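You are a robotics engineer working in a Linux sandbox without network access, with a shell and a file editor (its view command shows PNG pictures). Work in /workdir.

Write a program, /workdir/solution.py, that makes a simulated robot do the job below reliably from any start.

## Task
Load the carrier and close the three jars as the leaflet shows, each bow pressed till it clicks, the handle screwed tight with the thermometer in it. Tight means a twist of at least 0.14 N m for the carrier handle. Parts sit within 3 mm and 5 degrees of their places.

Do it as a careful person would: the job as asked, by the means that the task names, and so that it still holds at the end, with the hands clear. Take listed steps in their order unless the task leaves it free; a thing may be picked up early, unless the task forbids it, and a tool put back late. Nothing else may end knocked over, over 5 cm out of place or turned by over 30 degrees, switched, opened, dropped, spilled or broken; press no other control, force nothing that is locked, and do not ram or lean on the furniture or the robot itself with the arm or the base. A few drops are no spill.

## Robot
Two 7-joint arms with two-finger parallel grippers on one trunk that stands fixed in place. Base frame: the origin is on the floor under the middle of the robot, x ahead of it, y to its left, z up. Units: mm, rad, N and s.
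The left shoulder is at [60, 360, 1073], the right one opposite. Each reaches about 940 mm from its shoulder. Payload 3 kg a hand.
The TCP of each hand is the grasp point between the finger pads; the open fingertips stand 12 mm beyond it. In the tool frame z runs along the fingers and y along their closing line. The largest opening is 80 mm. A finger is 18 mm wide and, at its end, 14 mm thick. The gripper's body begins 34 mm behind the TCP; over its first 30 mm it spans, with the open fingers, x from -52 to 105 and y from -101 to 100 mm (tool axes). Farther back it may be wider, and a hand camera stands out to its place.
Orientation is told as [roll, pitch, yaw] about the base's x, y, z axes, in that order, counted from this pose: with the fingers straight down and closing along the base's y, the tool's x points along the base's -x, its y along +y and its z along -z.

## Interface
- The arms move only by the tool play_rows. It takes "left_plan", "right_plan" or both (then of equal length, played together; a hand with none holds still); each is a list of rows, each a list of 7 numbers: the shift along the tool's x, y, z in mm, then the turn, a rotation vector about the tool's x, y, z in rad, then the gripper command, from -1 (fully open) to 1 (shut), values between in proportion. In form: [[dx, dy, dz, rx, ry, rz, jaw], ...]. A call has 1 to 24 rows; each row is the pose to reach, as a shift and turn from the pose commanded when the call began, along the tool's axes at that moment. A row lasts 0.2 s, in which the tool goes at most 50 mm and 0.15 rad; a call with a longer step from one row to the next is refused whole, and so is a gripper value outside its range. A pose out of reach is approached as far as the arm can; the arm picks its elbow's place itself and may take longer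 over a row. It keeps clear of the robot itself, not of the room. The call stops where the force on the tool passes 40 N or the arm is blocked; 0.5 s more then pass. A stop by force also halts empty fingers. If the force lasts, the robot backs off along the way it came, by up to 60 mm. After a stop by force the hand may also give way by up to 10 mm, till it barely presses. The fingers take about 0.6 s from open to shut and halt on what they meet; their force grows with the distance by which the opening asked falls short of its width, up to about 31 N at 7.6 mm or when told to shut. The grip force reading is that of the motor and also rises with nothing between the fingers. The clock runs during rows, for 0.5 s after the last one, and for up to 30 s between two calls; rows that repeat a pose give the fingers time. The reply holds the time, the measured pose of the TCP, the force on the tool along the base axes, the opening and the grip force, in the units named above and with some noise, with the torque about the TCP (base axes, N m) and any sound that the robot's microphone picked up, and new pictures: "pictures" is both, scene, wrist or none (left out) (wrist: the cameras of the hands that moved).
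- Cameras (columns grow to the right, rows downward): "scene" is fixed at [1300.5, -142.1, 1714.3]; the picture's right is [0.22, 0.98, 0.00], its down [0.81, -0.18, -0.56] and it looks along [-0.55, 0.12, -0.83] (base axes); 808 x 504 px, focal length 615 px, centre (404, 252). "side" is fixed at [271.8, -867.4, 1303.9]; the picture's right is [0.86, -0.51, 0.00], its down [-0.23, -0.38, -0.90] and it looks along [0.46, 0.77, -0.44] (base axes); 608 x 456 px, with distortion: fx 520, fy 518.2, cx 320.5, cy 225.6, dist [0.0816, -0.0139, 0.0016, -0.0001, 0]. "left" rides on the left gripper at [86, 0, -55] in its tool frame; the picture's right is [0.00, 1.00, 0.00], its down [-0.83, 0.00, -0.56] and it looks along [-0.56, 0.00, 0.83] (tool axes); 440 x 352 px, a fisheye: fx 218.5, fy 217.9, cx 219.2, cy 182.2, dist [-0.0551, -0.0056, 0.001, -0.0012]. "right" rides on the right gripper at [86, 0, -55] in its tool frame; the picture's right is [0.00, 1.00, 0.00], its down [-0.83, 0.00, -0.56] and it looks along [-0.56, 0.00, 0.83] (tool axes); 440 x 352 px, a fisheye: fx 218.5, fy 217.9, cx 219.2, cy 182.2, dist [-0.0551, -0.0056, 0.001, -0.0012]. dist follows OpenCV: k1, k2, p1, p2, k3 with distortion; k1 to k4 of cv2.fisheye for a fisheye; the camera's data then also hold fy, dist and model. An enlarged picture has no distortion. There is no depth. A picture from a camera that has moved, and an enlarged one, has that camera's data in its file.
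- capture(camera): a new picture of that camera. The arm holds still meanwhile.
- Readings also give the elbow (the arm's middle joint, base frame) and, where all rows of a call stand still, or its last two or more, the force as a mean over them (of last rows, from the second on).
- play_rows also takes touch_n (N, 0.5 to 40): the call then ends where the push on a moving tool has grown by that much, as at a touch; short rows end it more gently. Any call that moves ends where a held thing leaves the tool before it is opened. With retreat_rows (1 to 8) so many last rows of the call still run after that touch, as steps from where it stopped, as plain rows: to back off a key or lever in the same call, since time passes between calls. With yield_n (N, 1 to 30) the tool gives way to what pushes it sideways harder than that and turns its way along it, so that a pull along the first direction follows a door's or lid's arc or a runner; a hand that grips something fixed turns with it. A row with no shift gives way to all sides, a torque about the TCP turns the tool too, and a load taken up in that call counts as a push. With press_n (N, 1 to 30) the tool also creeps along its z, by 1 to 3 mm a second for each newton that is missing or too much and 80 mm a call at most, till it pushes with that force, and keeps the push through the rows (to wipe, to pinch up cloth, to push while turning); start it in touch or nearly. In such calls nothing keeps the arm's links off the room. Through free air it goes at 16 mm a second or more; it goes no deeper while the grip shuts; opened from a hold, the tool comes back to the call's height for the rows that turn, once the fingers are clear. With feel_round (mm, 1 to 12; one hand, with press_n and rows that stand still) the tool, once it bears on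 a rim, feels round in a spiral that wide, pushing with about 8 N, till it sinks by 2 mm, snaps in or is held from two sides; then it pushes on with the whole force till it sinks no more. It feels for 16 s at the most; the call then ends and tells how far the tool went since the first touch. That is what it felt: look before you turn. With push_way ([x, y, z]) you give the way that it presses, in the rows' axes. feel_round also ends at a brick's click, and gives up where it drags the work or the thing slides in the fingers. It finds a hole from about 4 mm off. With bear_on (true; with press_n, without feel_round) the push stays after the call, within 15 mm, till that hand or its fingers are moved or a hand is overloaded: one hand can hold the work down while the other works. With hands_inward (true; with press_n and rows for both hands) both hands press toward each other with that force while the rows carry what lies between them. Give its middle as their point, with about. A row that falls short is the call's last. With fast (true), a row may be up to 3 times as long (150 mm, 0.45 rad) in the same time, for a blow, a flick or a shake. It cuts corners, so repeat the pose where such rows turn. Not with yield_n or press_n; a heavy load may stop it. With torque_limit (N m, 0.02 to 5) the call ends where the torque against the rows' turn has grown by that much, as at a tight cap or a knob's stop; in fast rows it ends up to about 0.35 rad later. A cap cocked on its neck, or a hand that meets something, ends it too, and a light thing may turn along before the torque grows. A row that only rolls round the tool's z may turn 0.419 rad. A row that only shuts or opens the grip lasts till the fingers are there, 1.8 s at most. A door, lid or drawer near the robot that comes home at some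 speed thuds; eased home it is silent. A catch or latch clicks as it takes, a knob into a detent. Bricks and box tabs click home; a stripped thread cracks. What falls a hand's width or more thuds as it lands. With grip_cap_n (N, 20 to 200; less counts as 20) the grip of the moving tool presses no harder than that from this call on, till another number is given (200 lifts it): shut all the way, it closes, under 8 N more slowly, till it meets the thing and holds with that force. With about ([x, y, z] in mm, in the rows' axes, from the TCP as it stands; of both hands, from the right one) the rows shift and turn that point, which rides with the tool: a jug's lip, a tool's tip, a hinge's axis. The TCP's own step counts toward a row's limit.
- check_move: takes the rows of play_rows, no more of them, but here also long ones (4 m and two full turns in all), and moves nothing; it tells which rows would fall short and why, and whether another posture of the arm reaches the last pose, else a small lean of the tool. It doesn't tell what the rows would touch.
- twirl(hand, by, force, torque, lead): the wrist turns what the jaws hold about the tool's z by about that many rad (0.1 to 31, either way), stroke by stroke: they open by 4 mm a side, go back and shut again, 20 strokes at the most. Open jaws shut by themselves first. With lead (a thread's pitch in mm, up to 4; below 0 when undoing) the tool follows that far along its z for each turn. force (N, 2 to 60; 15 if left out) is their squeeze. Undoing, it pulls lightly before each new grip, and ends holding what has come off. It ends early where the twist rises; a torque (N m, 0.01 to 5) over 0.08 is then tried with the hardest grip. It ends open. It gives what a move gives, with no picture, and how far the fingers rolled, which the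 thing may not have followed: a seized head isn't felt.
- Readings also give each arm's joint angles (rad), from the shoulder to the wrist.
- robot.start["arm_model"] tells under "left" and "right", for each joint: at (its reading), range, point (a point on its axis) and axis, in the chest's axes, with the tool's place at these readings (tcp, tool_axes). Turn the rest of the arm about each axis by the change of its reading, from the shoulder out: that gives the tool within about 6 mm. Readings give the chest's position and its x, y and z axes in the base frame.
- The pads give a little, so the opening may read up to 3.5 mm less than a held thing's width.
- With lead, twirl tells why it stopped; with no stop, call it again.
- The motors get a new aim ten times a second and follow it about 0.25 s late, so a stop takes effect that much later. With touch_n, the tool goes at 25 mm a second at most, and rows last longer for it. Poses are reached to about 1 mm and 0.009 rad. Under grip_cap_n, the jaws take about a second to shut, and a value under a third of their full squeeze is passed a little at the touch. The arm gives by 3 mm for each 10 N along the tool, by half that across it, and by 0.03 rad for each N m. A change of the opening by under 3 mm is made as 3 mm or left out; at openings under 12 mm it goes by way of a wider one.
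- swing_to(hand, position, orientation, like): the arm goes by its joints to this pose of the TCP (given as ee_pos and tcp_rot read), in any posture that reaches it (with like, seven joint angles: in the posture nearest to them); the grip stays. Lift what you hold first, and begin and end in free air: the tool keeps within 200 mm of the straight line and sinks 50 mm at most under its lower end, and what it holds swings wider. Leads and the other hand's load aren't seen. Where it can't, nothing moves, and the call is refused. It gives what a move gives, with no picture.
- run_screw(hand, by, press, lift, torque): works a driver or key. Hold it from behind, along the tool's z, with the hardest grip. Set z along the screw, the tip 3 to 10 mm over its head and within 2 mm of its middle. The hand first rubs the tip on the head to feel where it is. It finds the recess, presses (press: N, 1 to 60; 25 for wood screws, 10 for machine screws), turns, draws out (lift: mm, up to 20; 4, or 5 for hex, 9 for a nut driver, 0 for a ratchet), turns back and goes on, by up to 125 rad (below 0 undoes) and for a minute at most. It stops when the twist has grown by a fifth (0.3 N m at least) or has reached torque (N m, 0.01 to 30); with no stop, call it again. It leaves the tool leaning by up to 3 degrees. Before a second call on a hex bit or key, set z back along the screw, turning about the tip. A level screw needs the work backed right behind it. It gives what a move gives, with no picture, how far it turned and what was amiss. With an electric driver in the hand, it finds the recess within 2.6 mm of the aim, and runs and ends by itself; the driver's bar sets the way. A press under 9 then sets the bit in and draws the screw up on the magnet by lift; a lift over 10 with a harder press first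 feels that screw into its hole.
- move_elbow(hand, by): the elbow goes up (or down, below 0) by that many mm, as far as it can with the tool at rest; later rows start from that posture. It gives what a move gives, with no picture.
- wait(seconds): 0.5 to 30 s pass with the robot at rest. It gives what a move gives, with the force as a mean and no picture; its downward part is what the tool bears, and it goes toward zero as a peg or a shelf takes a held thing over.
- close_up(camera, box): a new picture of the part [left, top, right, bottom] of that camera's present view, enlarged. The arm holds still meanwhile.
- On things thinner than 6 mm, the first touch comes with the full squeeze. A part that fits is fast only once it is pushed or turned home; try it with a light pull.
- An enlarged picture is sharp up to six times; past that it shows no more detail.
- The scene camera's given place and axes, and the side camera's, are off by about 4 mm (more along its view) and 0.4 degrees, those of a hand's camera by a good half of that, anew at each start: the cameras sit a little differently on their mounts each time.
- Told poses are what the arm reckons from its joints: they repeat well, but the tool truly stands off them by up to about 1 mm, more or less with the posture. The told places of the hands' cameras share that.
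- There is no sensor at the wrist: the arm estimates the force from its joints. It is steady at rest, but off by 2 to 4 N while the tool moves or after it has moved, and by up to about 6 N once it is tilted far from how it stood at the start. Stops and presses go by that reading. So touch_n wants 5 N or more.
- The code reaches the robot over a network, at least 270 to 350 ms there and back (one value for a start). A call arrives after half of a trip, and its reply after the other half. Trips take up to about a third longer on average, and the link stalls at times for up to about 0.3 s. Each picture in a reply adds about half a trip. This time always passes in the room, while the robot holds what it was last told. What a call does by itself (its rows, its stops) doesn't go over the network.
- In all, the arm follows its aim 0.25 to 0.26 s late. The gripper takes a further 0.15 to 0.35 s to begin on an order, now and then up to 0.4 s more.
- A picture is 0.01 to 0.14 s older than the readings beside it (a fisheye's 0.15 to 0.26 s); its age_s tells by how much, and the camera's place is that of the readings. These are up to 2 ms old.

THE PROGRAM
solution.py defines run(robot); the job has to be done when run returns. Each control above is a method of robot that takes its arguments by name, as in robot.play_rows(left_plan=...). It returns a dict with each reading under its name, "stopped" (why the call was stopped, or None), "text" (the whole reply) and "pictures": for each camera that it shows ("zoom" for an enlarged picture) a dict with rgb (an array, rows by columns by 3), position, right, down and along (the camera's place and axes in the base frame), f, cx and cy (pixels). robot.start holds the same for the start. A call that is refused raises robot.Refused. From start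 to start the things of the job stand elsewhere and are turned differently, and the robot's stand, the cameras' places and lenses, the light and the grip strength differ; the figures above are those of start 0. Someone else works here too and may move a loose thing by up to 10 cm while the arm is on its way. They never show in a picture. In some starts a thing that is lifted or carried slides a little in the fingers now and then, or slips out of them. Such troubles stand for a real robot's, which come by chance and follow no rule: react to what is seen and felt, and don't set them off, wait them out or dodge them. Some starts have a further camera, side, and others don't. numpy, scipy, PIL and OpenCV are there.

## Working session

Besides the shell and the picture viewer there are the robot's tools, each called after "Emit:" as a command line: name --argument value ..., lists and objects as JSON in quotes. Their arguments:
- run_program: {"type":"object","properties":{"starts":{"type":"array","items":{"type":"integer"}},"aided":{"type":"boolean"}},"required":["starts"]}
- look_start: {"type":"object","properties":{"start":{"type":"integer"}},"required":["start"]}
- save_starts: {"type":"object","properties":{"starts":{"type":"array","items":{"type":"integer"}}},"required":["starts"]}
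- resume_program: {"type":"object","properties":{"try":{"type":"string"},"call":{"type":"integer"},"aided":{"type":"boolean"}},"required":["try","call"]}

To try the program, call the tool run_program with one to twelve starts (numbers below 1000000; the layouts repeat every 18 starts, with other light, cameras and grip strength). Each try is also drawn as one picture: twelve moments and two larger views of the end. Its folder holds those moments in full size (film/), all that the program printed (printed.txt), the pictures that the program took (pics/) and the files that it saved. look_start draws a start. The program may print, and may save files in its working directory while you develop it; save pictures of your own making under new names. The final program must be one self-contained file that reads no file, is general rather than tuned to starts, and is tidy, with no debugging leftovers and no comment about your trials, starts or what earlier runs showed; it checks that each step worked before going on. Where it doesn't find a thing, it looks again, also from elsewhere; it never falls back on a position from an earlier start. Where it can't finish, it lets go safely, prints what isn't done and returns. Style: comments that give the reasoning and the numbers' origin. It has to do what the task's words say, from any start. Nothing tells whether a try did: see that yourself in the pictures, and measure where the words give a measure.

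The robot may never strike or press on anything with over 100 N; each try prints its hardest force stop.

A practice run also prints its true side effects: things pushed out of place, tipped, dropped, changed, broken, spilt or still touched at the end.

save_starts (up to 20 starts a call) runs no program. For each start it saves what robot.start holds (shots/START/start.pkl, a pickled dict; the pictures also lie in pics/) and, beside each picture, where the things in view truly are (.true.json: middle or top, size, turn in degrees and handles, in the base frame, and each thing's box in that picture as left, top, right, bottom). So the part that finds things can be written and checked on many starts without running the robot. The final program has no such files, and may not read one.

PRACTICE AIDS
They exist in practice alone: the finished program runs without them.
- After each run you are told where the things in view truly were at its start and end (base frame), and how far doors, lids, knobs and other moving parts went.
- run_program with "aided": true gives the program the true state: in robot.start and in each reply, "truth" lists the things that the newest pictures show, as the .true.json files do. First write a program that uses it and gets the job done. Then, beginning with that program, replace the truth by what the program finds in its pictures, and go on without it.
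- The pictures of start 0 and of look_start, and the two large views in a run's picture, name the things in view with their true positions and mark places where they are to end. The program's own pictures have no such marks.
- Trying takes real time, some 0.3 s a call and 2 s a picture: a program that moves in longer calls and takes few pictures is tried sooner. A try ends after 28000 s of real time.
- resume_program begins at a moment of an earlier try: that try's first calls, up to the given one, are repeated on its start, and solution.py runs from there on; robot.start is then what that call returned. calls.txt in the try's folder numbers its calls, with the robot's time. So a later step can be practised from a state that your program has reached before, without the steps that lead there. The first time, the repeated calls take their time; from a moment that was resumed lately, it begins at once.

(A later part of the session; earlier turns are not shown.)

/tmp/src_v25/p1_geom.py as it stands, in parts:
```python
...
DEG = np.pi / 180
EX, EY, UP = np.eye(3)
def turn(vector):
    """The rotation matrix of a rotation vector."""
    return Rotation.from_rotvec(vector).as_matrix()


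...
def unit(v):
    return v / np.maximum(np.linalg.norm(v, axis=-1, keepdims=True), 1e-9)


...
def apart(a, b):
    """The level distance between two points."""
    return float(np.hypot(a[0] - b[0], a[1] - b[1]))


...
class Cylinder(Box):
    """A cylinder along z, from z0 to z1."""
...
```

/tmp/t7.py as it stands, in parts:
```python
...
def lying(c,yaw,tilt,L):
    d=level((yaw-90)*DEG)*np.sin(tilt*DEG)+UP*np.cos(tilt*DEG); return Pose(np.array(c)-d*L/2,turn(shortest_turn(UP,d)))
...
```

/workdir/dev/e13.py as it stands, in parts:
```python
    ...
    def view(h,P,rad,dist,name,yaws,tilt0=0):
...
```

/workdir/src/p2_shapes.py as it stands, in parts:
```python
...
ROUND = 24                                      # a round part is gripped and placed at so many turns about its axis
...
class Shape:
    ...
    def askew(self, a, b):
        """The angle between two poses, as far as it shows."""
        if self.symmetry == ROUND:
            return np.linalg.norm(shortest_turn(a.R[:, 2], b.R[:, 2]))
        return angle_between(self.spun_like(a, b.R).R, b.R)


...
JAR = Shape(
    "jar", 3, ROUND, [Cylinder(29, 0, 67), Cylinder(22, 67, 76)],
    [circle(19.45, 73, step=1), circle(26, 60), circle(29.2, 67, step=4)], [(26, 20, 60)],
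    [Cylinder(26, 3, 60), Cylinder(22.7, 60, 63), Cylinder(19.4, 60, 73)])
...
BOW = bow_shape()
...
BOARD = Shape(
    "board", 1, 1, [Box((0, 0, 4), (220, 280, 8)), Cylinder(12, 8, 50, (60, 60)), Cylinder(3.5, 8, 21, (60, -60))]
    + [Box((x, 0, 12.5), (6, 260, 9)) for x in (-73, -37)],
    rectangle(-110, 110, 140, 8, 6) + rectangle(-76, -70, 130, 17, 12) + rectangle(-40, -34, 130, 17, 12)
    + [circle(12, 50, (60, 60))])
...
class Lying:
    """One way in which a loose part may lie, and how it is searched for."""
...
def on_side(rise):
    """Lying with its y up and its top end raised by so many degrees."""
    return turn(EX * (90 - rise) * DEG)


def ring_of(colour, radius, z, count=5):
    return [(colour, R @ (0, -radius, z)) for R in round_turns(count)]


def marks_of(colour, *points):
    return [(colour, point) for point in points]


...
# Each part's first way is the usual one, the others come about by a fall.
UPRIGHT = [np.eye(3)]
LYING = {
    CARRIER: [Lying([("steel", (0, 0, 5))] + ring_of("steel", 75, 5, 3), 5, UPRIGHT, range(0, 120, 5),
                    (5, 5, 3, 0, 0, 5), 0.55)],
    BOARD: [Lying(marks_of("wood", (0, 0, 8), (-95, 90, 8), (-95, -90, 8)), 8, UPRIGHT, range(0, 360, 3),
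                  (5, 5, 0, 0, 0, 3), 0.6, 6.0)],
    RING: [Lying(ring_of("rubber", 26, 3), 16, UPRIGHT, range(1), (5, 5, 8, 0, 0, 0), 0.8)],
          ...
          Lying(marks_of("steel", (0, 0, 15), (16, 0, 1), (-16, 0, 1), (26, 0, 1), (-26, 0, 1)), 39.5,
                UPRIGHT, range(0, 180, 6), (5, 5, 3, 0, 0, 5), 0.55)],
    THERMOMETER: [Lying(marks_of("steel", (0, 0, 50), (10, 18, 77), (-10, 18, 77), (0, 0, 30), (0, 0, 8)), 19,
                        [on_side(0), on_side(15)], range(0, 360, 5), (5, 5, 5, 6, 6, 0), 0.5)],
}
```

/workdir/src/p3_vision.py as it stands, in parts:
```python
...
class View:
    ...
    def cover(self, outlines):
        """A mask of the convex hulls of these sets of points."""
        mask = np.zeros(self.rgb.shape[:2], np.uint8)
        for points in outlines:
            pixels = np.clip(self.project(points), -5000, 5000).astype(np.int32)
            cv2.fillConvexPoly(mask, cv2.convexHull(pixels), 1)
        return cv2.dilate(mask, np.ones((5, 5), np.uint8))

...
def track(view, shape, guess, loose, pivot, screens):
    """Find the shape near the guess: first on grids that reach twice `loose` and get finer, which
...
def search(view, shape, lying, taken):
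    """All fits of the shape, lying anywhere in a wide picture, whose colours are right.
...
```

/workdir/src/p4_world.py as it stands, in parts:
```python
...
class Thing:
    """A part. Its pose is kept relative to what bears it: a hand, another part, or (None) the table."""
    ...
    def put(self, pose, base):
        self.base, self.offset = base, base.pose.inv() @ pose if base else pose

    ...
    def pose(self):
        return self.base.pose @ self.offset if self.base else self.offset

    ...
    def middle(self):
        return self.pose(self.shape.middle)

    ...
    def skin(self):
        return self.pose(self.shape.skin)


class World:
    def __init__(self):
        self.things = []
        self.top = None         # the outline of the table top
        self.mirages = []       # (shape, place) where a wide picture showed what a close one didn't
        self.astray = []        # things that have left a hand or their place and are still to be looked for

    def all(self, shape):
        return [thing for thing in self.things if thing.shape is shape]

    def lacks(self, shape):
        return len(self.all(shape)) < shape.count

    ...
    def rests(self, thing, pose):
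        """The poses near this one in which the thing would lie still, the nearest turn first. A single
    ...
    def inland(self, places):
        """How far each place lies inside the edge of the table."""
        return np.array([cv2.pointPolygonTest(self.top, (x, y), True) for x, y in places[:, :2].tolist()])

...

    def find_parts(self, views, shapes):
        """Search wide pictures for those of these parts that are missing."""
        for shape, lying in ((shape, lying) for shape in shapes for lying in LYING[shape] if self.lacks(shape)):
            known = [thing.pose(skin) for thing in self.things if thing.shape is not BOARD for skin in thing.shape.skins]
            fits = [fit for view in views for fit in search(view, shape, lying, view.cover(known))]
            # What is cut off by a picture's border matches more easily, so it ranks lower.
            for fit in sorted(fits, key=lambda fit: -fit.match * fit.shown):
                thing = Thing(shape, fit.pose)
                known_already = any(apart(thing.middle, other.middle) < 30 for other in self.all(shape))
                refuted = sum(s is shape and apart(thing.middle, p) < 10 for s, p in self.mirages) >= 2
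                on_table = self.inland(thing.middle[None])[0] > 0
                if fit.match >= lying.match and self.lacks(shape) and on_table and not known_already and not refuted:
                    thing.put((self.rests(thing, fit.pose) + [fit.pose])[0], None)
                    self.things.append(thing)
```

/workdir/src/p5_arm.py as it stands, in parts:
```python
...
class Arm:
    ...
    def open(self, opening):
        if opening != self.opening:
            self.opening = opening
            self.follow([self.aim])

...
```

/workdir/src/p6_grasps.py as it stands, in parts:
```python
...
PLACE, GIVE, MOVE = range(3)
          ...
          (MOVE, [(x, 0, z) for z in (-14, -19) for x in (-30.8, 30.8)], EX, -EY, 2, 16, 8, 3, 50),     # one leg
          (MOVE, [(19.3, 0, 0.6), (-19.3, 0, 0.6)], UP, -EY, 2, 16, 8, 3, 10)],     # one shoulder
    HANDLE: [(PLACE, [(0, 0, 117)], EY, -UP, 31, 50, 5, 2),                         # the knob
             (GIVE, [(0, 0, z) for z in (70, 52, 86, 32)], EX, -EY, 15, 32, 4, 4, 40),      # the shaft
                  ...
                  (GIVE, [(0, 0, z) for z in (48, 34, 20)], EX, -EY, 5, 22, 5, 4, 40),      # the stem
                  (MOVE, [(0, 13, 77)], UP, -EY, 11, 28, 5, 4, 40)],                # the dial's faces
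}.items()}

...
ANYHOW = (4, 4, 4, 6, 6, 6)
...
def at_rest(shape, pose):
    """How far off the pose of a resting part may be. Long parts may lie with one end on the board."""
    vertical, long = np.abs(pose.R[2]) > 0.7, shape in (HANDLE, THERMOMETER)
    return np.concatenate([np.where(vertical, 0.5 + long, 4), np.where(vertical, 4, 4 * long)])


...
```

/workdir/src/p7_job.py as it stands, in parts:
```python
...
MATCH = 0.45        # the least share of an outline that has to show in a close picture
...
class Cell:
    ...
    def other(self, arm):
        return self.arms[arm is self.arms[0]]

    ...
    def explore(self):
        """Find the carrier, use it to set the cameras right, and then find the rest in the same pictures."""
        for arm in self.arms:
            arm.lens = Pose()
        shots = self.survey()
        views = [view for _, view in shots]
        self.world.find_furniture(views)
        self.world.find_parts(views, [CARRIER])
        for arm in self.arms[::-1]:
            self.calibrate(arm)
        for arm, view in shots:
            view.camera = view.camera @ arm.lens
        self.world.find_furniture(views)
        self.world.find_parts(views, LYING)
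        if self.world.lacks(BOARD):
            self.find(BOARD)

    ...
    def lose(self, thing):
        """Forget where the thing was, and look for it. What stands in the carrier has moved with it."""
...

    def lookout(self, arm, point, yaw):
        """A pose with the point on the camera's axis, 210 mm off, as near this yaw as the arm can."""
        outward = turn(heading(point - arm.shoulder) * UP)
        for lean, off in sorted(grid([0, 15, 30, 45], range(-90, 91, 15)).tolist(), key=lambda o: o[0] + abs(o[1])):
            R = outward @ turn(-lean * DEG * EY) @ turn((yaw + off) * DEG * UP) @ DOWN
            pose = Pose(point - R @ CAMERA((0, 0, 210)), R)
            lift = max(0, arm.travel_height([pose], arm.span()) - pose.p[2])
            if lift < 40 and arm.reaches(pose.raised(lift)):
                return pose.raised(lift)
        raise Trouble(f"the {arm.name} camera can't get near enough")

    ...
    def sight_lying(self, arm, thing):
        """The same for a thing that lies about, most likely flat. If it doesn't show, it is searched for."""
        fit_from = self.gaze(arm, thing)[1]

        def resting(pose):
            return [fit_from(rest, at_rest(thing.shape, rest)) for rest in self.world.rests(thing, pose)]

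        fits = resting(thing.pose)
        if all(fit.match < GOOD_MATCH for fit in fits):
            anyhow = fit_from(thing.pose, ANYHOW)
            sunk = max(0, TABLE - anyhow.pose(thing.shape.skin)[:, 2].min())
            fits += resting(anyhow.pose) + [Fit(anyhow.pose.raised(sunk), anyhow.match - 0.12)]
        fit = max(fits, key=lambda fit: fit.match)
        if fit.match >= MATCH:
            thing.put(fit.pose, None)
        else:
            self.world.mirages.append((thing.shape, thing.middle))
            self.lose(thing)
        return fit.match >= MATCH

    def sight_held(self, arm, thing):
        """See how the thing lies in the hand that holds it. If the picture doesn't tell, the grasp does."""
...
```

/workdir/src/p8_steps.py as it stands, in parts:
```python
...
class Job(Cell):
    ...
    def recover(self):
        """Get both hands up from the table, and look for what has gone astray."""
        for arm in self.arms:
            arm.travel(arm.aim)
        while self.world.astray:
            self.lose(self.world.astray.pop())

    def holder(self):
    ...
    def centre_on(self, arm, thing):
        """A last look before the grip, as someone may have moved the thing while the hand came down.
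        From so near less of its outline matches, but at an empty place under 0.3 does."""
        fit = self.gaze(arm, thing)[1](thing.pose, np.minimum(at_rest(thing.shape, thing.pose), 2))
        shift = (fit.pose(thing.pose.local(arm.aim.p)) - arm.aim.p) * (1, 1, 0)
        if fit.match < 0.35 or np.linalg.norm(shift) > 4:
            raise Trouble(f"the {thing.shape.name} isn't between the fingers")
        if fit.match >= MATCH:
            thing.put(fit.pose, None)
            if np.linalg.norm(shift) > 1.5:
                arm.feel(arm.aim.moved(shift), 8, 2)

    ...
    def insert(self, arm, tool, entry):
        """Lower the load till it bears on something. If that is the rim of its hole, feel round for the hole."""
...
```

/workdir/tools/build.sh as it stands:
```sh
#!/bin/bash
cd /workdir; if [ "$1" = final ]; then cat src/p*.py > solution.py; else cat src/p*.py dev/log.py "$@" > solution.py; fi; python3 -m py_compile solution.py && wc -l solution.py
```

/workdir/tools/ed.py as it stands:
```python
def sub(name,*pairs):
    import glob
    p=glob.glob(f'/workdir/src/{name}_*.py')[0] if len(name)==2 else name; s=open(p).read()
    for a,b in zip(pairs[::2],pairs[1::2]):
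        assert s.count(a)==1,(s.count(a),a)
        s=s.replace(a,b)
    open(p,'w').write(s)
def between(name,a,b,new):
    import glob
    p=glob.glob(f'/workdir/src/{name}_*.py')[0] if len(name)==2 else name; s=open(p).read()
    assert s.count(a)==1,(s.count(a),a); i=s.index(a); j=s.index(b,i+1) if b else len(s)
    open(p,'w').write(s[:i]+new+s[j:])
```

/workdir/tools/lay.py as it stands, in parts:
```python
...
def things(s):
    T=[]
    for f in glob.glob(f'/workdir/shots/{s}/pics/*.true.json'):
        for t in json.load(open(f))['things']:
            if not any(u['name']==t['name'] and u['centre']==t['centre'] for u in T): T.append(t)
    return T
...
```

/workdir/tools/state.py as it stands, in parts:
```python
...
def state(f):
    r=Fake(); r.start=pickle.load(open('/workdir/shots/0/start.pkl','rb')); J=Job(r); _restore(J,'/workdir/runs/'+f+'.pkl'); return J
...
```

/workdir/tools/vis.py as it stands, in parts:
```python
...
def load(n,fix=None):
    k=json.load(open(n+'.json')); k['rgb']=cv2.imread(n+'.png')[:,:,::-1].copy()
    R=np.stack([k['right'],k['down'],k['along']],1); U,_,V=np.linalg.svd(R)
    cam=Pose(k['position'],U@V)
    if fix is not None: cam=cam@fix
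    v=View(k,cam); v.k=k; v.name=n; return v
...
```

```bash
cd /workdir && cat src/p3_vision.py; diff /tmp/src_v25/p2_shapes.py src/p2_shapes.py | grep -i -A2 -B1 "jar"; diff /tmp/src_v25/p6_grasps.py src/p6_grasps.py | grep -i "jar"
```

```text
# ---------------------------------------------------------------- pictures


class View:
    """An enlarged picture (a plain pinhole one), with its edges."""

    BINS = 12

    def __init__(self, picture, camera):
        self.camera = camera
        self.f, self.centre = picture["f"], np.array([picture["cx"], picture["cy"]]) - 0.5
        self.rgb = cv2.GaussianBlur(picture["rgb"].astype(np.float32), (0, 0), 1.0)
        self.size = np.array(self.rgb.shape[1::-1])
        # The root evens out the contrast of edges in shadow and in light. The gradient is kept with
        # its angle doubled, so that dark on light counts like light on dark, in any colour.
        tone = np.sqrt(self.rgb + 8)
        gx, gy = (cv2.Sobel(tone, cv2.CV_32F, *way, scale=1 / 8) for way in ((1, 0), (0, 1)))
        self.gradient = np.dstack([(gx * gx - gy * gy).sum(2), (2 * gx * gy).sum(2)])
        # Most pixels show no edge: their gradient is the grain of this camera.
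        self.grain = max(np.sqrt(np.median(np.linalg.norm(self.gradient, axis=2))), 0.012)
        self.responses, self.masks = {}, {}

    def project(self, points):
        v = self.camera.local(points)
        return self.centre + self.f * v[..., :2] / np.maximum(v[..., 2:], 1)

    def inside(self, pixels, border=3):
        return ((pixels > border) & (pixels < self.size - 1 - border)).all(-1)

    def normals(self, points, tangents):
        n = unit(self.project(points + 0.1 * tangents) - self.project(points))
        return np.stack([-n[..., 1], n[..., 0]], -1)

    def scale(self, point):
        """Pixels to the millimetre at that point."""
        return self.f / max(self.camera.local(point)[2], 1)

    def lookup(self, image, pixels, *more):
        u, v = np.moveaxis(np.clip(np.rint(pixels), 0, self.size - 1).astype(int), -1, 0)
        return image[(v, u, *more)]

    def mask(self, colour):
        """Where the picture shows this colour. The table top, the greenest large area in view, is
        the reference, which takes out the camera's cast and exposure."""
        if not self.masks:
            log = np.log(self.rgb + 4)
            tint = np.dstack([log[..., 0] - log[..., 1], log[..., 2] - log[..., 1], log[..., 1]])
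            greyness = 2 * tint[..., 0] + tint[..., 1]
            tint -= np.median(tint[greyness < np.percentile(greyness, 5) + 0.12], axis=0)
            for name, (low, high) in COLOURS.items():
                self.masks[name] = cv2.inRange(tint, low, high)
        return self.masks[colour]

    def cover(self, outlines):
        """A mask of the convex hulls of these sets of points."""
        mask = np.zeros(self.rgb.shape[:2], np.uint8)
        for points in outlines:
            pixels = np.clip(self.project(points), -5000, 5000).astype(np.int32)
            cv2.fillConvexPoly(mask, cv2.convexHull(pixels), 1)
        return cv2.dilate(mask, np.ones((5, 5), np.uint8))

    def response(self, slack):
        """For each direction of edge: how clearly (0 to 1) one lies within `slack` pixels."""
        slack = max(1, round(slack))
        if slack not in self.responses:
            soft = self.gradient / (np.linalg.norm(self.gradient, axis=2, keepdims=True) + (4 * self.grain) ** 2)
            disc = cv2.getStructuringElement(cv2.MORPH_ELLIPSE, (2 * slack + 1,) * 2)
            maps = [np.maximum(soft @ np.float32(level(2 * np.pi * k / self.BINS)[:2]), 0) ** 4
                    for k in range(self.BINS)]
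            self.responses[slack] = np.dstack([cv2.GaussianBlur(cv2.dilate(m, disc), (0, 0), slack / 2) for m in maps])
        return self.responses[slack]

    def edges_near(self, pixels, normals, width):
        """Along each normal, the way in pixels to the nearest clear edge that runs across it (or nan)."""
        steps = np.arange(-np.ceil(width) - 1, np.ceil(width) + 1.1, 0.5)
        at = (pixels[:, None] + steps[:, None] * normals[:, None]).astype(np.float32)
        g = cv2.remap(self.gradient, at, None, cv2.INTER_CUBIC)
        nx, ny = normals.T[:, :, None]
        along = g[..., 0] * (nx * nx - ny * ny) + g[..., 1] * 2 * nx * ny
        e = np.sqrt(np.maximum(along, 0)) / self.grain
        a, b, c = e[:, :-2], e[:, 1:-1], e[:, 2:]
        peak = (b >= a) & (b > c) & (b > 2.5) & (along > 0.75 * np.linalg.norm(g, axis=2))[:, 1:-1]
        # A faint edge gives way to a strong one beside it, a far one to a near one.
        merit = peak * np.sqrt(b) * np.exp(-(steps[1:-1] / width) ** 2)
        i, k = np.arange(len(e)), merit.argmax(1)
        a, b, c = a[i, k], b[i, k], c[i, k]
        offset = steps[k + 1] + 0.25 * (c - a) / np.maximum(2 * b - a - c, 1e-6)
        return np.where(merit[i, k] > 0, offset, np.nan)


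def outline(view, shape, pose, screens=()):
    """The points and tangents (base frame) of the shape's edges that the camera can see, given the
    (pose, solid) pairs that may screen it."""
    eye = pose.local(view.camera.p)
    parts = list(shape.edges)
    for radius, z0, z1 in shape.walls:
        half = np.arccos(min(1.0, radius / max(np.hypot(eye[0], eye[1]), 1e-6)))
        for side in (-half, half):
            foot = radius * level(heading(eye) + side)
            parts.append(line(foot + z0 * UP, foot + z1 * UP, max(2, (z1 - z0) / 20)))
    points, tangents = (np.vstack(x) for x in zip(*parts))
    seen = ~hidden(points, eye, [(Pose(), s) for s in shape.opaque], -0.25)
    points, tangents = pose(points[seen]), tangents[seen] @ pose.R.T
    seen = ~hidden(points, view.camera.p, screens, 1.0)
    return points[seen], tangents[seen]


def rough_scores(view, shape, R, places, slack, screens=(), most=90):
    """How well the shape, turned by R, meets edges within `slack` mm at each of the places."""
    middle = places.mean(0)
    points, tangents = outline(view, shape, Pose(middle, R), screens)
    if len(points) < 8:
        return np.zeros(len(places))
    some = np.linspace(0, len(points) - 1, min(most, len(points))).astype(int)
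    points, normals = points[some], view.normals(points[some], tangents[some])
    bins = np.rint(np.arctan2(normals[:, 1], normals[:, 0]) / np.pi * view.BINS).astype(int) % view.BINS
    pixels = view.project(points + (places - middle)[:, None])
    shown = view.inside(pixels)
    found = view.lookup(view.response(slack * view.scale(middle)), pixels, bins) * shown
    return found.sum(1) / np.maximum(shown.sum(1), 0.8 * len(points))


@dataclass
class Fit:
    pose: Pose
    match: float = 0.0      # share of the visible outline that lies on edges of the picture
    shown: float = 0.0      # share of the outline that lies in the picture


def refine(view, shape, guess, loose, pivot, start, slack, screens=()):
    """Fit the outline to the picture's edges by Gauss-Newton steps with Tukey's weights. `loose` tells
    how far the guess may be off: along (mm) and about (degrees) its own three axes, at its point `pivot`."""
    pose, axes, scale = start, guess.R, view.scale(guess(shape.middle))
    prior = 1 / (np.maximum(loose, 1e-3) * np.repeat([1, DEG], 3)) ** 2
    finest = max(1.5, 0.45 * scale)
    for width in np.geomspace(max(slack * scale, finest), finest, 5).tolist() + [finest]:
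        points, tangents = outline(view, shape, pose, screens)
        shown = view.inside(view.project(points))
        if shown.sum() < 10:
            return Fit(pose)
        points, normals = points[shown], view.normals(points[shown], tangents[shown])
        offsets = view.edges_near(view.project(points), normals, width)
        good = np.isfinite(offsets)
        v = view.camera.local(points[good])
        n = normals[good]
        pull = np.column_stack([n, -(n * v[:, :2]).sum(1) / v[:, 2]]) * view.f / v[:, 2:] @ view.camera.R.T
        J = np.hstack([pull @ axes, np.cross(points[good] - pose(pivot), pull) @ axes])
        off = np.concatenate([(pose(pivot) - guess(pivot)) @ axes, turn_of(pose.R @ guess.R.T) @ axes])
        step = np.zeros(6)
        for _ in range(3):
            # Neighbouring points err alike, so each counts as if it were good to a millimetre only.
            w = np.maximum(1 - ((offsets[good] - J @ step) / (1.5 * width)) ** 2, 0) ** 2 / max(scale, 2) ** 2
            step = np.linalg.solve(J.T * w @ J + np.diag(prior), J.T * w @ offsets[good] - prior * off)
        pose = pose.turned(axes @ step[3:], pose(pivot)).moved(axes @ step[:3])
    return Fit(pose, float((np.abs(offsets[good] - J @ step) < 0.7 * finest).sum() / len(points)), shown.mean())


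def track(view, shape, guess, loose, pivot, screens):
    """Find the shape near the guess: first on grids that reach twice `loose` and get finer, which
    keeps the fit from locking on a neighbouring edge, then by refine, from there and from the guess."""
    lever = np.abs(np.vstack([points for points, _ in shape.edges]) - pivot).max() * DEG
    unit_mm = np.repeat([1, lever], 3)
    reach, best = 2 * np.array(loose, float) * unit_mm, guess
    while True:
        step = max(1.0, reach[:3].max() / 6, reach[3:].max() / 3.5)
        counts = (reach / step + 0.4).astype(int)
        ticks = [np.arange(-n, n + 1) * step / k for n, k in zip(counts, unit_mm)]
        shifts, tries = grid(*ticks[:3]) @ guess.R.T, []
        for angles in grid(*ticks[3:]):
            R = best.R @ turn(angles * DEG)
            places = best(pivot) - R @ pivot + shifts
            scores = rough_scores(view, shape, R, places, 0.6 * step, screens)
            tries.append((scores.max(), Pose(places[scores.argmax()], R)))
        best = max(tries, key=lambda t: t[0])[1]
        if step == 1.0:
            fits = [refine(view, shape, guess, loose, pivot, start, 1.2, screens) for start in (guess, best)]
            return max(fits, key=lambda fit: fit.match)
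        reach = np.minimum(reach, [1.7 * step] * 3 + [step] * 3)


def search(view, shape, lying, taken):
    """All fits of the shape, lying anywhere in a wide picture, whose colours are right.
    `taken` masks the parts of the picture that known things account for."""
    step = lying.step
    near = np.ones((2 * round(step * 0.8) + 1,) * 2, np.uint8)
    masks = {colour: cv2.dilate(view.mask(colour), near) for colour, _ in lying.marks}

    def with_colour(pivots, colour, offset):
        pixels = view.project(pivots + offset)
        return pivots[view.inside(pixels) & (view.lookup(masks[colour], pixels) > 0)]

    # The shape turns about its first mark. Flanks and slants depend on the line of sight, so the
    # places are tried in tiles of 120 mm.
    colour, pivot = lying.marks[0]
    pivots = with_colour(grid(np.arange(*WORK_X, step), np.arange(*WORK_Y, step), [TABLE + lying.height]), colour, 0)
    pivots = pivots[view.lookup(taken, view.project(pivots)) == 0]
    tiles = (pivots[:, :2] // 120) @ (1, 100)
    turns = [turn(UP * angle * DEG) @ R for R in lying.rests for angle in lying.headings]
    tries = []
    for tile in np.unique(tiles):
        for R in turns:
            some = pivots[tiles == tile]
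            for colour, point in lying.marks[1:]:
                some = with_colour(some, colour, R @ np.subtract(point, pivot))
            if len(some):
                places = some - R @ pivot
                scores = rough_scores(view, shape, R, places, 0.7 * step)
                tries += [(scores[i], Pose(places[i], R)) for i in np.argsort(-scores)[:60] if scores[i] > 0.45]
    tried, fits = [], []
    for _, pose in sorted(tries, key=lambda t: -t[0]):
        if len(tried) < 10 and all(apart(pose(shape.middle), other) > 3 * step for other in tried):
            tried.append(pose(shape.middle))
            fits.append(refine(view, shape, pose, lying.loose, shape.middle, pose, step))
    return fits

144,146c144
<     JAR: [Lying([("fruit", (0, 0, 73))] + ring_of("fruit", 14, 73), 73, UPRIGHT, range(1), (5, 5, 3, 0, 0, 0), 0.55),
<           Lying(marks_of("fruit", (0, 0, 35), (0, 0, 66), (0, 0, 10), (18, 0, 35), (-18, 0, 35)), 29, [on_side(0)],
<                 range(0, 360, 6), (5, 3, 5, 0, 5, 0), 0.45)],
---
>     JAR: [Lying([("fruit", (0, 0, 73))] + ring_of("fruit", 14, 73), 73, UPRIGHT, range(1), (5, 5, 3, 0, 0, 0), 0.55)],
155,156c153,154
<     THERMOMETER: [Lying(marks_of("steel", (0, 0, 50), (0, 0, 77), (0, 0, 30), (0, 0, 8)), 19, [on_side(0), on_side(15)],
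<     JAR: (grasps(PLACE, [(0, 0, 50)], EY, -UP, 57, 76, 7, 4, lean=40)
>     JAR: [(PLACE, [(0, 0, 50)], EY, -UP, 57, 76, 7, 4, 40)],
```

```bash
cd /workdir && nproc && cp -r src /tmp/src_v30 && cat tools/ed.py tools/state.py tools/wide.py | head -90 && sed -n 1,165p src/p1_geom.py | grep -n "def \|^class " | tr '\n' ' '
```

```text
2
def sub(name,*pairs):
    import glob
    p=glob.glob(f'/workdir/src/{name}_*.py')[0] if len(name)==2 else name; s=open(p).read()
    for a,b in zip(pairs[::2],pairs[1::2]):
        assert s.count(a)==1,(s.count(a),a)
        s=s.replace(a,b)
    open(p,'w').write(s)
def between(name,a,b,new):
    import glob
    p=glob.glob(f'/workdir/src/{name}_*.py')[0] if len(name)==2 else name; s=open(p).read()
    assert s.count(a)==1,(s.count(a),a); i=s.index(a); j=s.index(b,i+1) if b else len(s)
    open(p,'w').write(s[:i]+new+s[j:])
exec(open('/workdir/tools/fit.py').read().split("if __name__")[0])
import time
_l=open('/workdir/dev/log.py').read(); exec(_l[_l.index('def _restore'):_l.index('for _n in ("mount"')])
class Fake: pass
def state(f):
    r=Fake(); r.start=pickle.load(open('/workdir/shots/0/start.pkl','rb')); J=Job(r); _restore(J,'/workdir/runs/'+f+'.pkl'); return J
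def tell(c): return '--' if not c else c[1].name[0]+'pgM'[c[2].role]+('%.0f'%(lean_of(c[3])/DEG) if lean_of(c[3])>.03 else '')
exec(open('/workdir/tools/state.py').read())
sys.path.insert(0,'/workdir/tools'); import lay,re
def surveys(pat):
    for d in sorted(glob.glob('/workdir/runs/'+pat)):
        ds=sorted(glob.glob(d+'/s0*.pkl'))
        if not ds or not os.path.exists(d+'/v008.png') or int(ds[0][-8:-4])>60: continue
        J=state(ds[0][14:-4]); s=int(d.split('start')[1])
        yield d,s,J,[load(d+'/v%03d'%i,J.arms[i>4].lens) for i in range(1,9)]
def evaluate(pat,shapes):
    for d,s,J,V in surveys(pat):
        T=[truth_pose(t) for t in lay.things(s%18)]; out=[]
        for sh in shapes:
            tr=[g(sh.middle) for k,g in T if k is sh]; order=list(LYING)
            known=[t.pose(k) for t in J.world.things if t.shape is not BOARD and (t.shape is LEAFLET or order.index(t.shape)<order.index(sh)) for k in t.shape.skins]
            for ly in LYING[sh][:1]:
                F=[f for v in V for f in search(v,sh,ly,v.cover(known))]
                good=[max([f.match*f.shown for f in F if apart(f.pose(sh.middle),p)<8]+[0]) for p in tr]
                bad=max([f.match*f.shown for f in F if all(apart(f.pose(sh.middle),p)>20 for p in tr) and J.world.inland(f.pose(sh.middle)[None])[0]>0]+[0])
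                out.append('%s %.2f/%.2f'%(sh.name[:4],min(good),bad))
        print(d[14:],*out,flush=True)
16:def turn(vector): 21:def turn_of(matrix): 26:def unit(v): 30:def wrap(angle, period=2 * np.pi): 34:def heading(v): 38:def level(angle): 43:def apart(a, b): 48:def grid(*ticks): 53:def angle_between(R, S): 58:def from_stretch(points, a, b): 65:def shortest_turn(a, b): 71:class Pose: 74:    def __init__(self, p=(0, 0, 0), R=np.eye(3)): 77:    def __matmul__(self, other): 80:    def __call__(self, points): 83:    def inv(self): 86:    def local(self, points): 89:    def moved(self, shift): 92:    def raised(self, height): 95:    def turned(self, vector, about): 100:class Box: 103:    def __init__(self, middle, size, R=np.eye(3)): 106:    def cross(self, pose, points, ways, margin): 112:    def span(self, a, d, margin): 117:    def skin(self, step): 123:class Cylinder(Box): 126:    def __init__(self, radius, z0, z1, at=(0, 0)): 129:    def span(self, a, d, margin): 138:    def skin(self, step): 144:def hidden(points, eye, screens, margin): 153:def circle(radius, z, at=(0, 0), step=2.0): 160:def line(a, b, step=2.0): 
```

```bash
cd /workdir && cat > /tmp/e.py <<'EOF'
import sys; sys.path.insert(0,'/workdir/tools')
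from ed import *
sub('p2',
'''    "jar", 3, ROUND, [Cylinder(29, 0, 67), Cylinder(22, 67, 76)],''',
'''    "jar", 3, ROUND, [Cylinder(26.3, 0, 63), Cylinder(29.2, 63, 67), Cylinder(22, 67, 76)],''',
'''UPRIGHT = [np.eye(3)]
''','''UPRIGHT, UPSIDE_DOWN = [np.eye(3)], [on_side(-90)]
''',
'''    JAR: [Lying([("fruit", (0, 0, 73))] + ring_of("fruit", 14, 73), 73, UPRIGHT, range(1), (5, 5, 3, 0, 0, 0), 0.55)],
''','''    JAR: [Lying([("fruit", (0, 0, 73))] + ring_of("fruit", 14, 73), 73, UPRIGHT, range(1), (5, 5, 3, 0, 0, 0), 0.55),
          Lying(marks_of("fruit", (0, 0, 35), (0, 0, 66), (0, 0, 10), (18, 0, 35), (-18, 0, 35)), 28, [on_side(2.7)],
                range(0, 360, 6), (5, 3, 5, 0, 5, 0), 0.45)],
''',
'''                UPRIGHT, range(0, 180, 6), (5, 5, 3, 0, 0, 5), 0.55)],
''','''                UPRIGHT, range(0, 180, 6), (5, 5, 3, 0, 0, 5), 0.55),
          Lying(marks_of("steel", (0, 0, 14), (16, 0, 0), (-16, 0, 0), (26, 0, 0), (-26, 0, 0)), 2,     # on its hump, or hump and shoulder
                UPSIDE_DOWN + [turn(EY * 29 * DEG) @ on_side(-90)], range(0, 360, 6), (5, 5, 3, 0, 0, 5), 0.55)],
''',
'''range(0, 360, 5), (5, 5, 5, 6, 6, 0), 0.5)],
''','''range(0, 360, 5), (5, 5, 5, 6, 6, 0), 0.5),
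                  Lying([("steel", (0, 0, 72))] + ring_of("steel", 15, 72), 10, UPSIDE_DOWN, range(1), (5, 5, 5, 0, 0, 0), 0.6)],
''')
between('p4','    def find_parts(',None,'''    def find_parts(self, views, shapes, fallen=True):
        """Search wide pictures for those of these parts that are missing, in all ways of lying or the usual one."""
        for shape in filter(self.lacks, shapes):
            known = [thing.pose(skin) for thing in self.things if thing.shape is not BOARD for skin in thing.shape.skins]
            fits = [fit for lying in LYING[shape][:None if fallen else 1] for view in views
                    for fit in search(view, shape, lying, view.cover(known)) if fit.match >= lying.match]
            # What is cut off by a picture's border matches more easily, so it ranks lower.
            for fit in sorted(fits, key=lambda fit: -fit.match * fit.shown):
                thing = Thing(shape, fit.pose)
                known_already = any(apart(thing.middle, other.middle) < 30 for other in self.all(shape))
                refuted = sum(thing.resembles(mirage) for mirage in self.mirages) >= 2
                if self.lacks(shape) and self.inland(thing.middle[None])[0] > 0 and not known_already and not refuted:
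                    thing.put((self.rests(thing, fit.pose) + [fit.pose])[0], None)
                    self.things.append(thing)

    def refute(self, thing):
        """A close look has shown that the thing doesn't lie where it was thought to."""
        self.mirages.append(Thing(thing.shape, thing.pose))
        self.astray.append(thing)
''')
sub('p4','''        return self.pose(self.shape.skin)

''','''        return self.pose(self.shape.skin)

    def resembles(self, other):
        return (other.shape is self.shape and apart(self.middle, other.middle) < 15
                and self.shape.askew(self.pose, other.pose) < 20 * DEG)

''',
'''# (shape, place) where a wide picture showed what a close one didn't''','''# things as a wide picture showed them and a close one didn't''')
sub('p6',
'''    JAR: [(PLACE, [(0, 0, 50)], EY, -UP, 57, 76, 7, 4, 40)],
''','''    JAR: [(PLACE, [(0, 0, 50)], EY, -UP, 57, 76, 7, 4, 40),                         # the flange
          (GIVE, [(0, 0, 26)], EX, -EY, 52, 76, 3, 4, 40)],                         # the belly
''',
'''UP, -EY, 2, 16, 8, 3, 10)],     # one shoulder
''','''UP, -EY, 2, 16, 8, 3, 10),      # one shoulder
          (MOVE, [(30.8, 0, -17), (-30.8, 0, -17)], EX, UP, 2, 22, 4, 2, 50)],      # one leg, upside down
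''',
'''UP, -EY, 11, 28, 5, 4, 40)],                # the dial's faces
''','''UP, -EY, 11, 28, 5, 4, 40),                 # the dial's faces
                  (MOVE, [(0, 0, 25)], EX, unit(UP - 0.8 * EY), 5, 30, 4, 2, 10)],  # the stem, upside down
''')
sub('p7',
'''        self.world.find_parts(views, LYING)
''','''        self.world.find_parts(views, LYING, fallen=False)
''',
'''        else:
            self.world.mirages.append((thing.shape, thing.middle))
            self.lose(thing)
        return fit.match >= MATCH
''','''        else:
            self.world.refute(thing)
            self.find_strays()
        return fit.match >= MATCH
''',
'''    def lookout(self''','''    def find_strays(self):
        while self.world.astray:
            self.lose(self.world.astray.pop())

    def lookout(self''')
sub('p8',
'''        while self.world.astray:
            self.lose(self.world.astray.pop())
''','''        self.find_strays()
''',
'''        if fit.match < 0.35 or np.linalg.norm(shift) > 4:
''','''        if fit.match < 0.35 or np.linalg.norm(shift) > 4:
            self.world.refute(thing)
''')
EOF
python /tmp/e.py && tools/build.sh && cat > /tmp/t.py <<'EOF'
exec(open('/workdir/tools/state.py').read())
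import re
def finds(run, dump, shape, views, arm=0):
    J=state(run+'/'+dump)
    lost=J.world.astray[0] if J.world.astray else None
    J.world.things=[t for t in J.world.things if t is not lost]
    known=[t.pose(k) for t in J.world.things if t.shape is not BOARD for k in t.shape.skins]
    for n in views:
        v=load('/workdir/runs/%s/v%03d'%(run,n),J.arms[arm].lens)
        for i,ly in enumerate(LYING[shape]):
            t=time.time(); F=sorted(search(v,shape,ly,v.cover(known)),key=lambda f:-f.match*f.shown)[:2]
            print(n,i,'%.1fs'%(time.time()-t),[(round(f.match,2),round(f.shown,1),np.round(f.pose(shape.middle)).tolist(),np.round(f.pose.R[:,2],2).tolist()) for f in F])
finds('030_start19','s0378',BOW,[97,98,99,103,105])
finds('030_start21','s0136',JAR,[39,40,41,44,45])
EOF
python /tmp/t.py
```

```text
1766 solution.py
97 0 0.1s []
97 1 0.3s [(0.52, np.float64(1.0), [848.0, 473.0, 761.0], [0.0, 0.0, 1.0])]
97 2 0.6s [(0.66, np.float64(1.0), [851.0, 473.0, 757.0], [-0.0, -0.0, -1.0]), (0.3, np.float64(1.0), [849.0, 482.0, 757.0], [-0.05, 0.48, -0.87])]
98 0 0.2s []
98 1 0.2s [(0.32, np.float64(1.0), [845.0, 469.0, 759.0], [0.0, 0.0, 1.0])]
98 2 0.7s [(0.62, np.float64(1.0), [852.0, 472.0, 756.0], [0.0, 0.0, -1.0]), (0.35, np.float64(1.0), [850.0, 469.0, 760.0], [-0.15, 0.46, -0.87])]
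99 0 0.1s []
99 1 0.2s [(0.71, np.float64(1.0), [851.0, 473.0, 759.0], [-0.0, 0.0, 1.0]), (0.6, np.float64(1.0), [851.0, 462.0, 759.0], [-0.0, -0.0, 1.0])]
99 2 0.6s [(0.78, np.float64(1.0), [851.0, 473.0, 758.0], [0.0, -0.48, -0.87]), (0.64, np.float64(1.0), [851.0, 483.0, 761.0], [0.0, -0.48, -0.87])]
103 0 0.1s []
103 1 0.2s [(0.67, np.float64(1.0), [847.0, 491.0, 759.0], [-0.0, 0.0, 1.0]), (0.61, np.float64(1.0), [850.0, 476.0, 759.0], [-0.0, -0.0, 1.0])]
103 2 0.6s [(0.81, np.float64(1.0), [849.0, 483.0, 759.0], [0.1, -0.47, -0.87]), (0.68, np.float64(1.0), [847.0, 494.0, 760.0], [-0.1, 0.47, -0.87])]
105 0 0.1s []
105 1 0.2s [(0.75, np.float64(1.0), [848.0, 485.0, 759.0], [0.0, 0.0, 1.0]), (0.6, np.float64(1.0), [846.0, 497.0, 759.0], [-0.0, -0.0, 1.0])]
105 2 0.5s [(0.81, np.float64(1.0), [849.0, 482.0, 760.0], [0.1, -0.47, -0.87]), (0.73, np.float64(1.0), [846.0, 495.0, 760.0], [-0.1, 0.47, -0.87])]
39 0 0.1s []
39 1 0.2s [(0.73, np.float64(1.0), [796.0, 637.0, 766.0], [0.54, 0.84, 0.05])]
40 0 0.1s []
40 1 0.3s [(0.73, np.float64(1.0), [796.0, 638.0, 765.0], [0.55, 0.84, 0.05])]
41 0 0.1s []
41 1 0.1s []
44 0 0.1s []
44 1 0.1s [(0.59, np.float64(0.8), [795.0, 637.0, 766.0], [0.52, 0.85, 0.05])]
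45 0 0.1s []
45 1 0.5s [(0.61, np.float64(1.0), [796.0, 637.0, 766.0], [0.55, 0.83, 0.05])]
```

```bash
cd /workdir && cat > /tmp/t.py <<'EOF'
exec(open('/workdir/tools/state.py').read())
J=state('030_start19/s0378'); lost=J.world.astray[0]; J.world.things=[t for t in J.world.things if t is not lost]
d='/workdir/runs/030_start19/'
for wide,close in ((97,100),(98,100),(99,100),(103,104),(105,106),(105,107)):
    v=load(d+'v%03d'%wide); c=load(d+'v%03d'%close)
    F=sorted([f for ly in LYING[BOW] for f in search(v,BOW,ly,v.cover([]))],key=lambda f:-f.match)[:3]
    out=[]
    for f in F:
        t=Thing(BOW,f.pose); r=J.world.rests(t,f.pose)[0]
        g=track(c,BOW,r,at_rest(BOW,r),BOW.middle,[]); a=track(c,BOW,r,ANYHOW,BOW.middle,[])
        out.append('%.2f z%s -> %.2f %s any %.2f %s %s'%(f.match,np.round(f.pose.R[:,2],1),g.match,np.round(g.pose(BOW.middle)),a.match,np.round(a.pose(BOW.middle)),np.round(a.pose.R[:,2],2)))
    print(wide,close,*out,sep='\n   ')
EOF
python /tmp/t.py; grep -n "def load" -A8 tools/fit.py | head -14
```

```text
97
   100
   0.70 z[ 0. -0. -1.] -> 0.83 [854. 475. 760.] any 0.88 [854. 475. 759.] [ 0.  0. -1.]
   0.52 z[0. 0. 1.] -> 0.27 [851. 472. 760.] any 0.58 [854. 473. 753.] [-0.21 -0.02  0.98]
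98
   100
   0.65 z[ 0.  0. -1.] -> 0.82 [854. 475. 760.] any 0.87 [854. 475. 759.] [ 0.  0. -1.]
   0.36 z[-0.  0.  1.] -> 0.27 [851. 472. 760.] any 0.57 [854. 472. 753.] [-0.21 -0.02  0.98]
   0.21 z[-0.2  0.4 -0.9] -> 0.12 [853. 466. 761.] any 0.36 [853. 470. 764.] [-0.06  0.46 -0.89]
99
   100
   0.78 z[ 0.  -0.5 -0.9] -> 0.37 [853. 478. 761.] any 0.47 [851. 472. 763.] [ 0.27 -0.43 -0.86]
   0.73 z[-0.  0.  1.] -> 0.28 [851. 478. 760.] any 0.62 [854. 473. 752.] [-0.21 -0.02  0.98]
   0.71 z[-0. -0.  1.] -> 0.21 [850. 487. 760.] any 0.45 [852. 492. 760.] [-0.2   0.    0.98]
103
   104
   0.81 z[ 0.1 -0.5 -0.9] -> 0.34 [850. 491. 758.] any 0.44 [849. 486. 763.] [ 0.27 -0.43 -0.86]
   0.79 z[-0.1  0.5 -0.9] -> 0.38 [851. 487. 758.] any 0.43 [848. 492. 763.] [ 0.11  0.41 -0.9 ]
   0.67 z[-0. -0.  1.] -> 0.28 [848. 486. 760.] any 0.55 [849. 495. 753.] [-0.2  -0.05  0.98]
105
   106
   0.81 z[-0.1  0.5 -0.9] -> 0.38 [851. 487. 758.] any 0.44 [848. 492. 762.] [ 0.09  0.46 -0.88]
   0.78 z[ 0.1 -0.5 -0.9] -> 0.35 [850. 490. 757.] any 0.45 [849. 485. 763.] [ 0.26 -0.33 -0.91]
   0.75 z[0. 0. 1.] -> 0.30 [848. 486. 760.] any 0.66 [851. 488. 753.] [-0.21 -0.03  0.98]
105
   107
   0.81 z[-0.1  0.5 -0.9] -> 0.10 [847. 490. 760.] any 0.62 [849. 492. 760.] [-0.08  0.26 -0.96]
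   0.78 z[ 0.1 -0.5 -0.9] -> 0.09 [852. 479. 763.] any 0.15 [852. 479. 763.] [ 0.17 -0.58 -0.8 ]
   0.75 z[0. 0. 1.] -> 0.10 [858. 497. 761.] any 0.11 [852. 495. 764.] [ 0.03 -0.04  1.  ]
```

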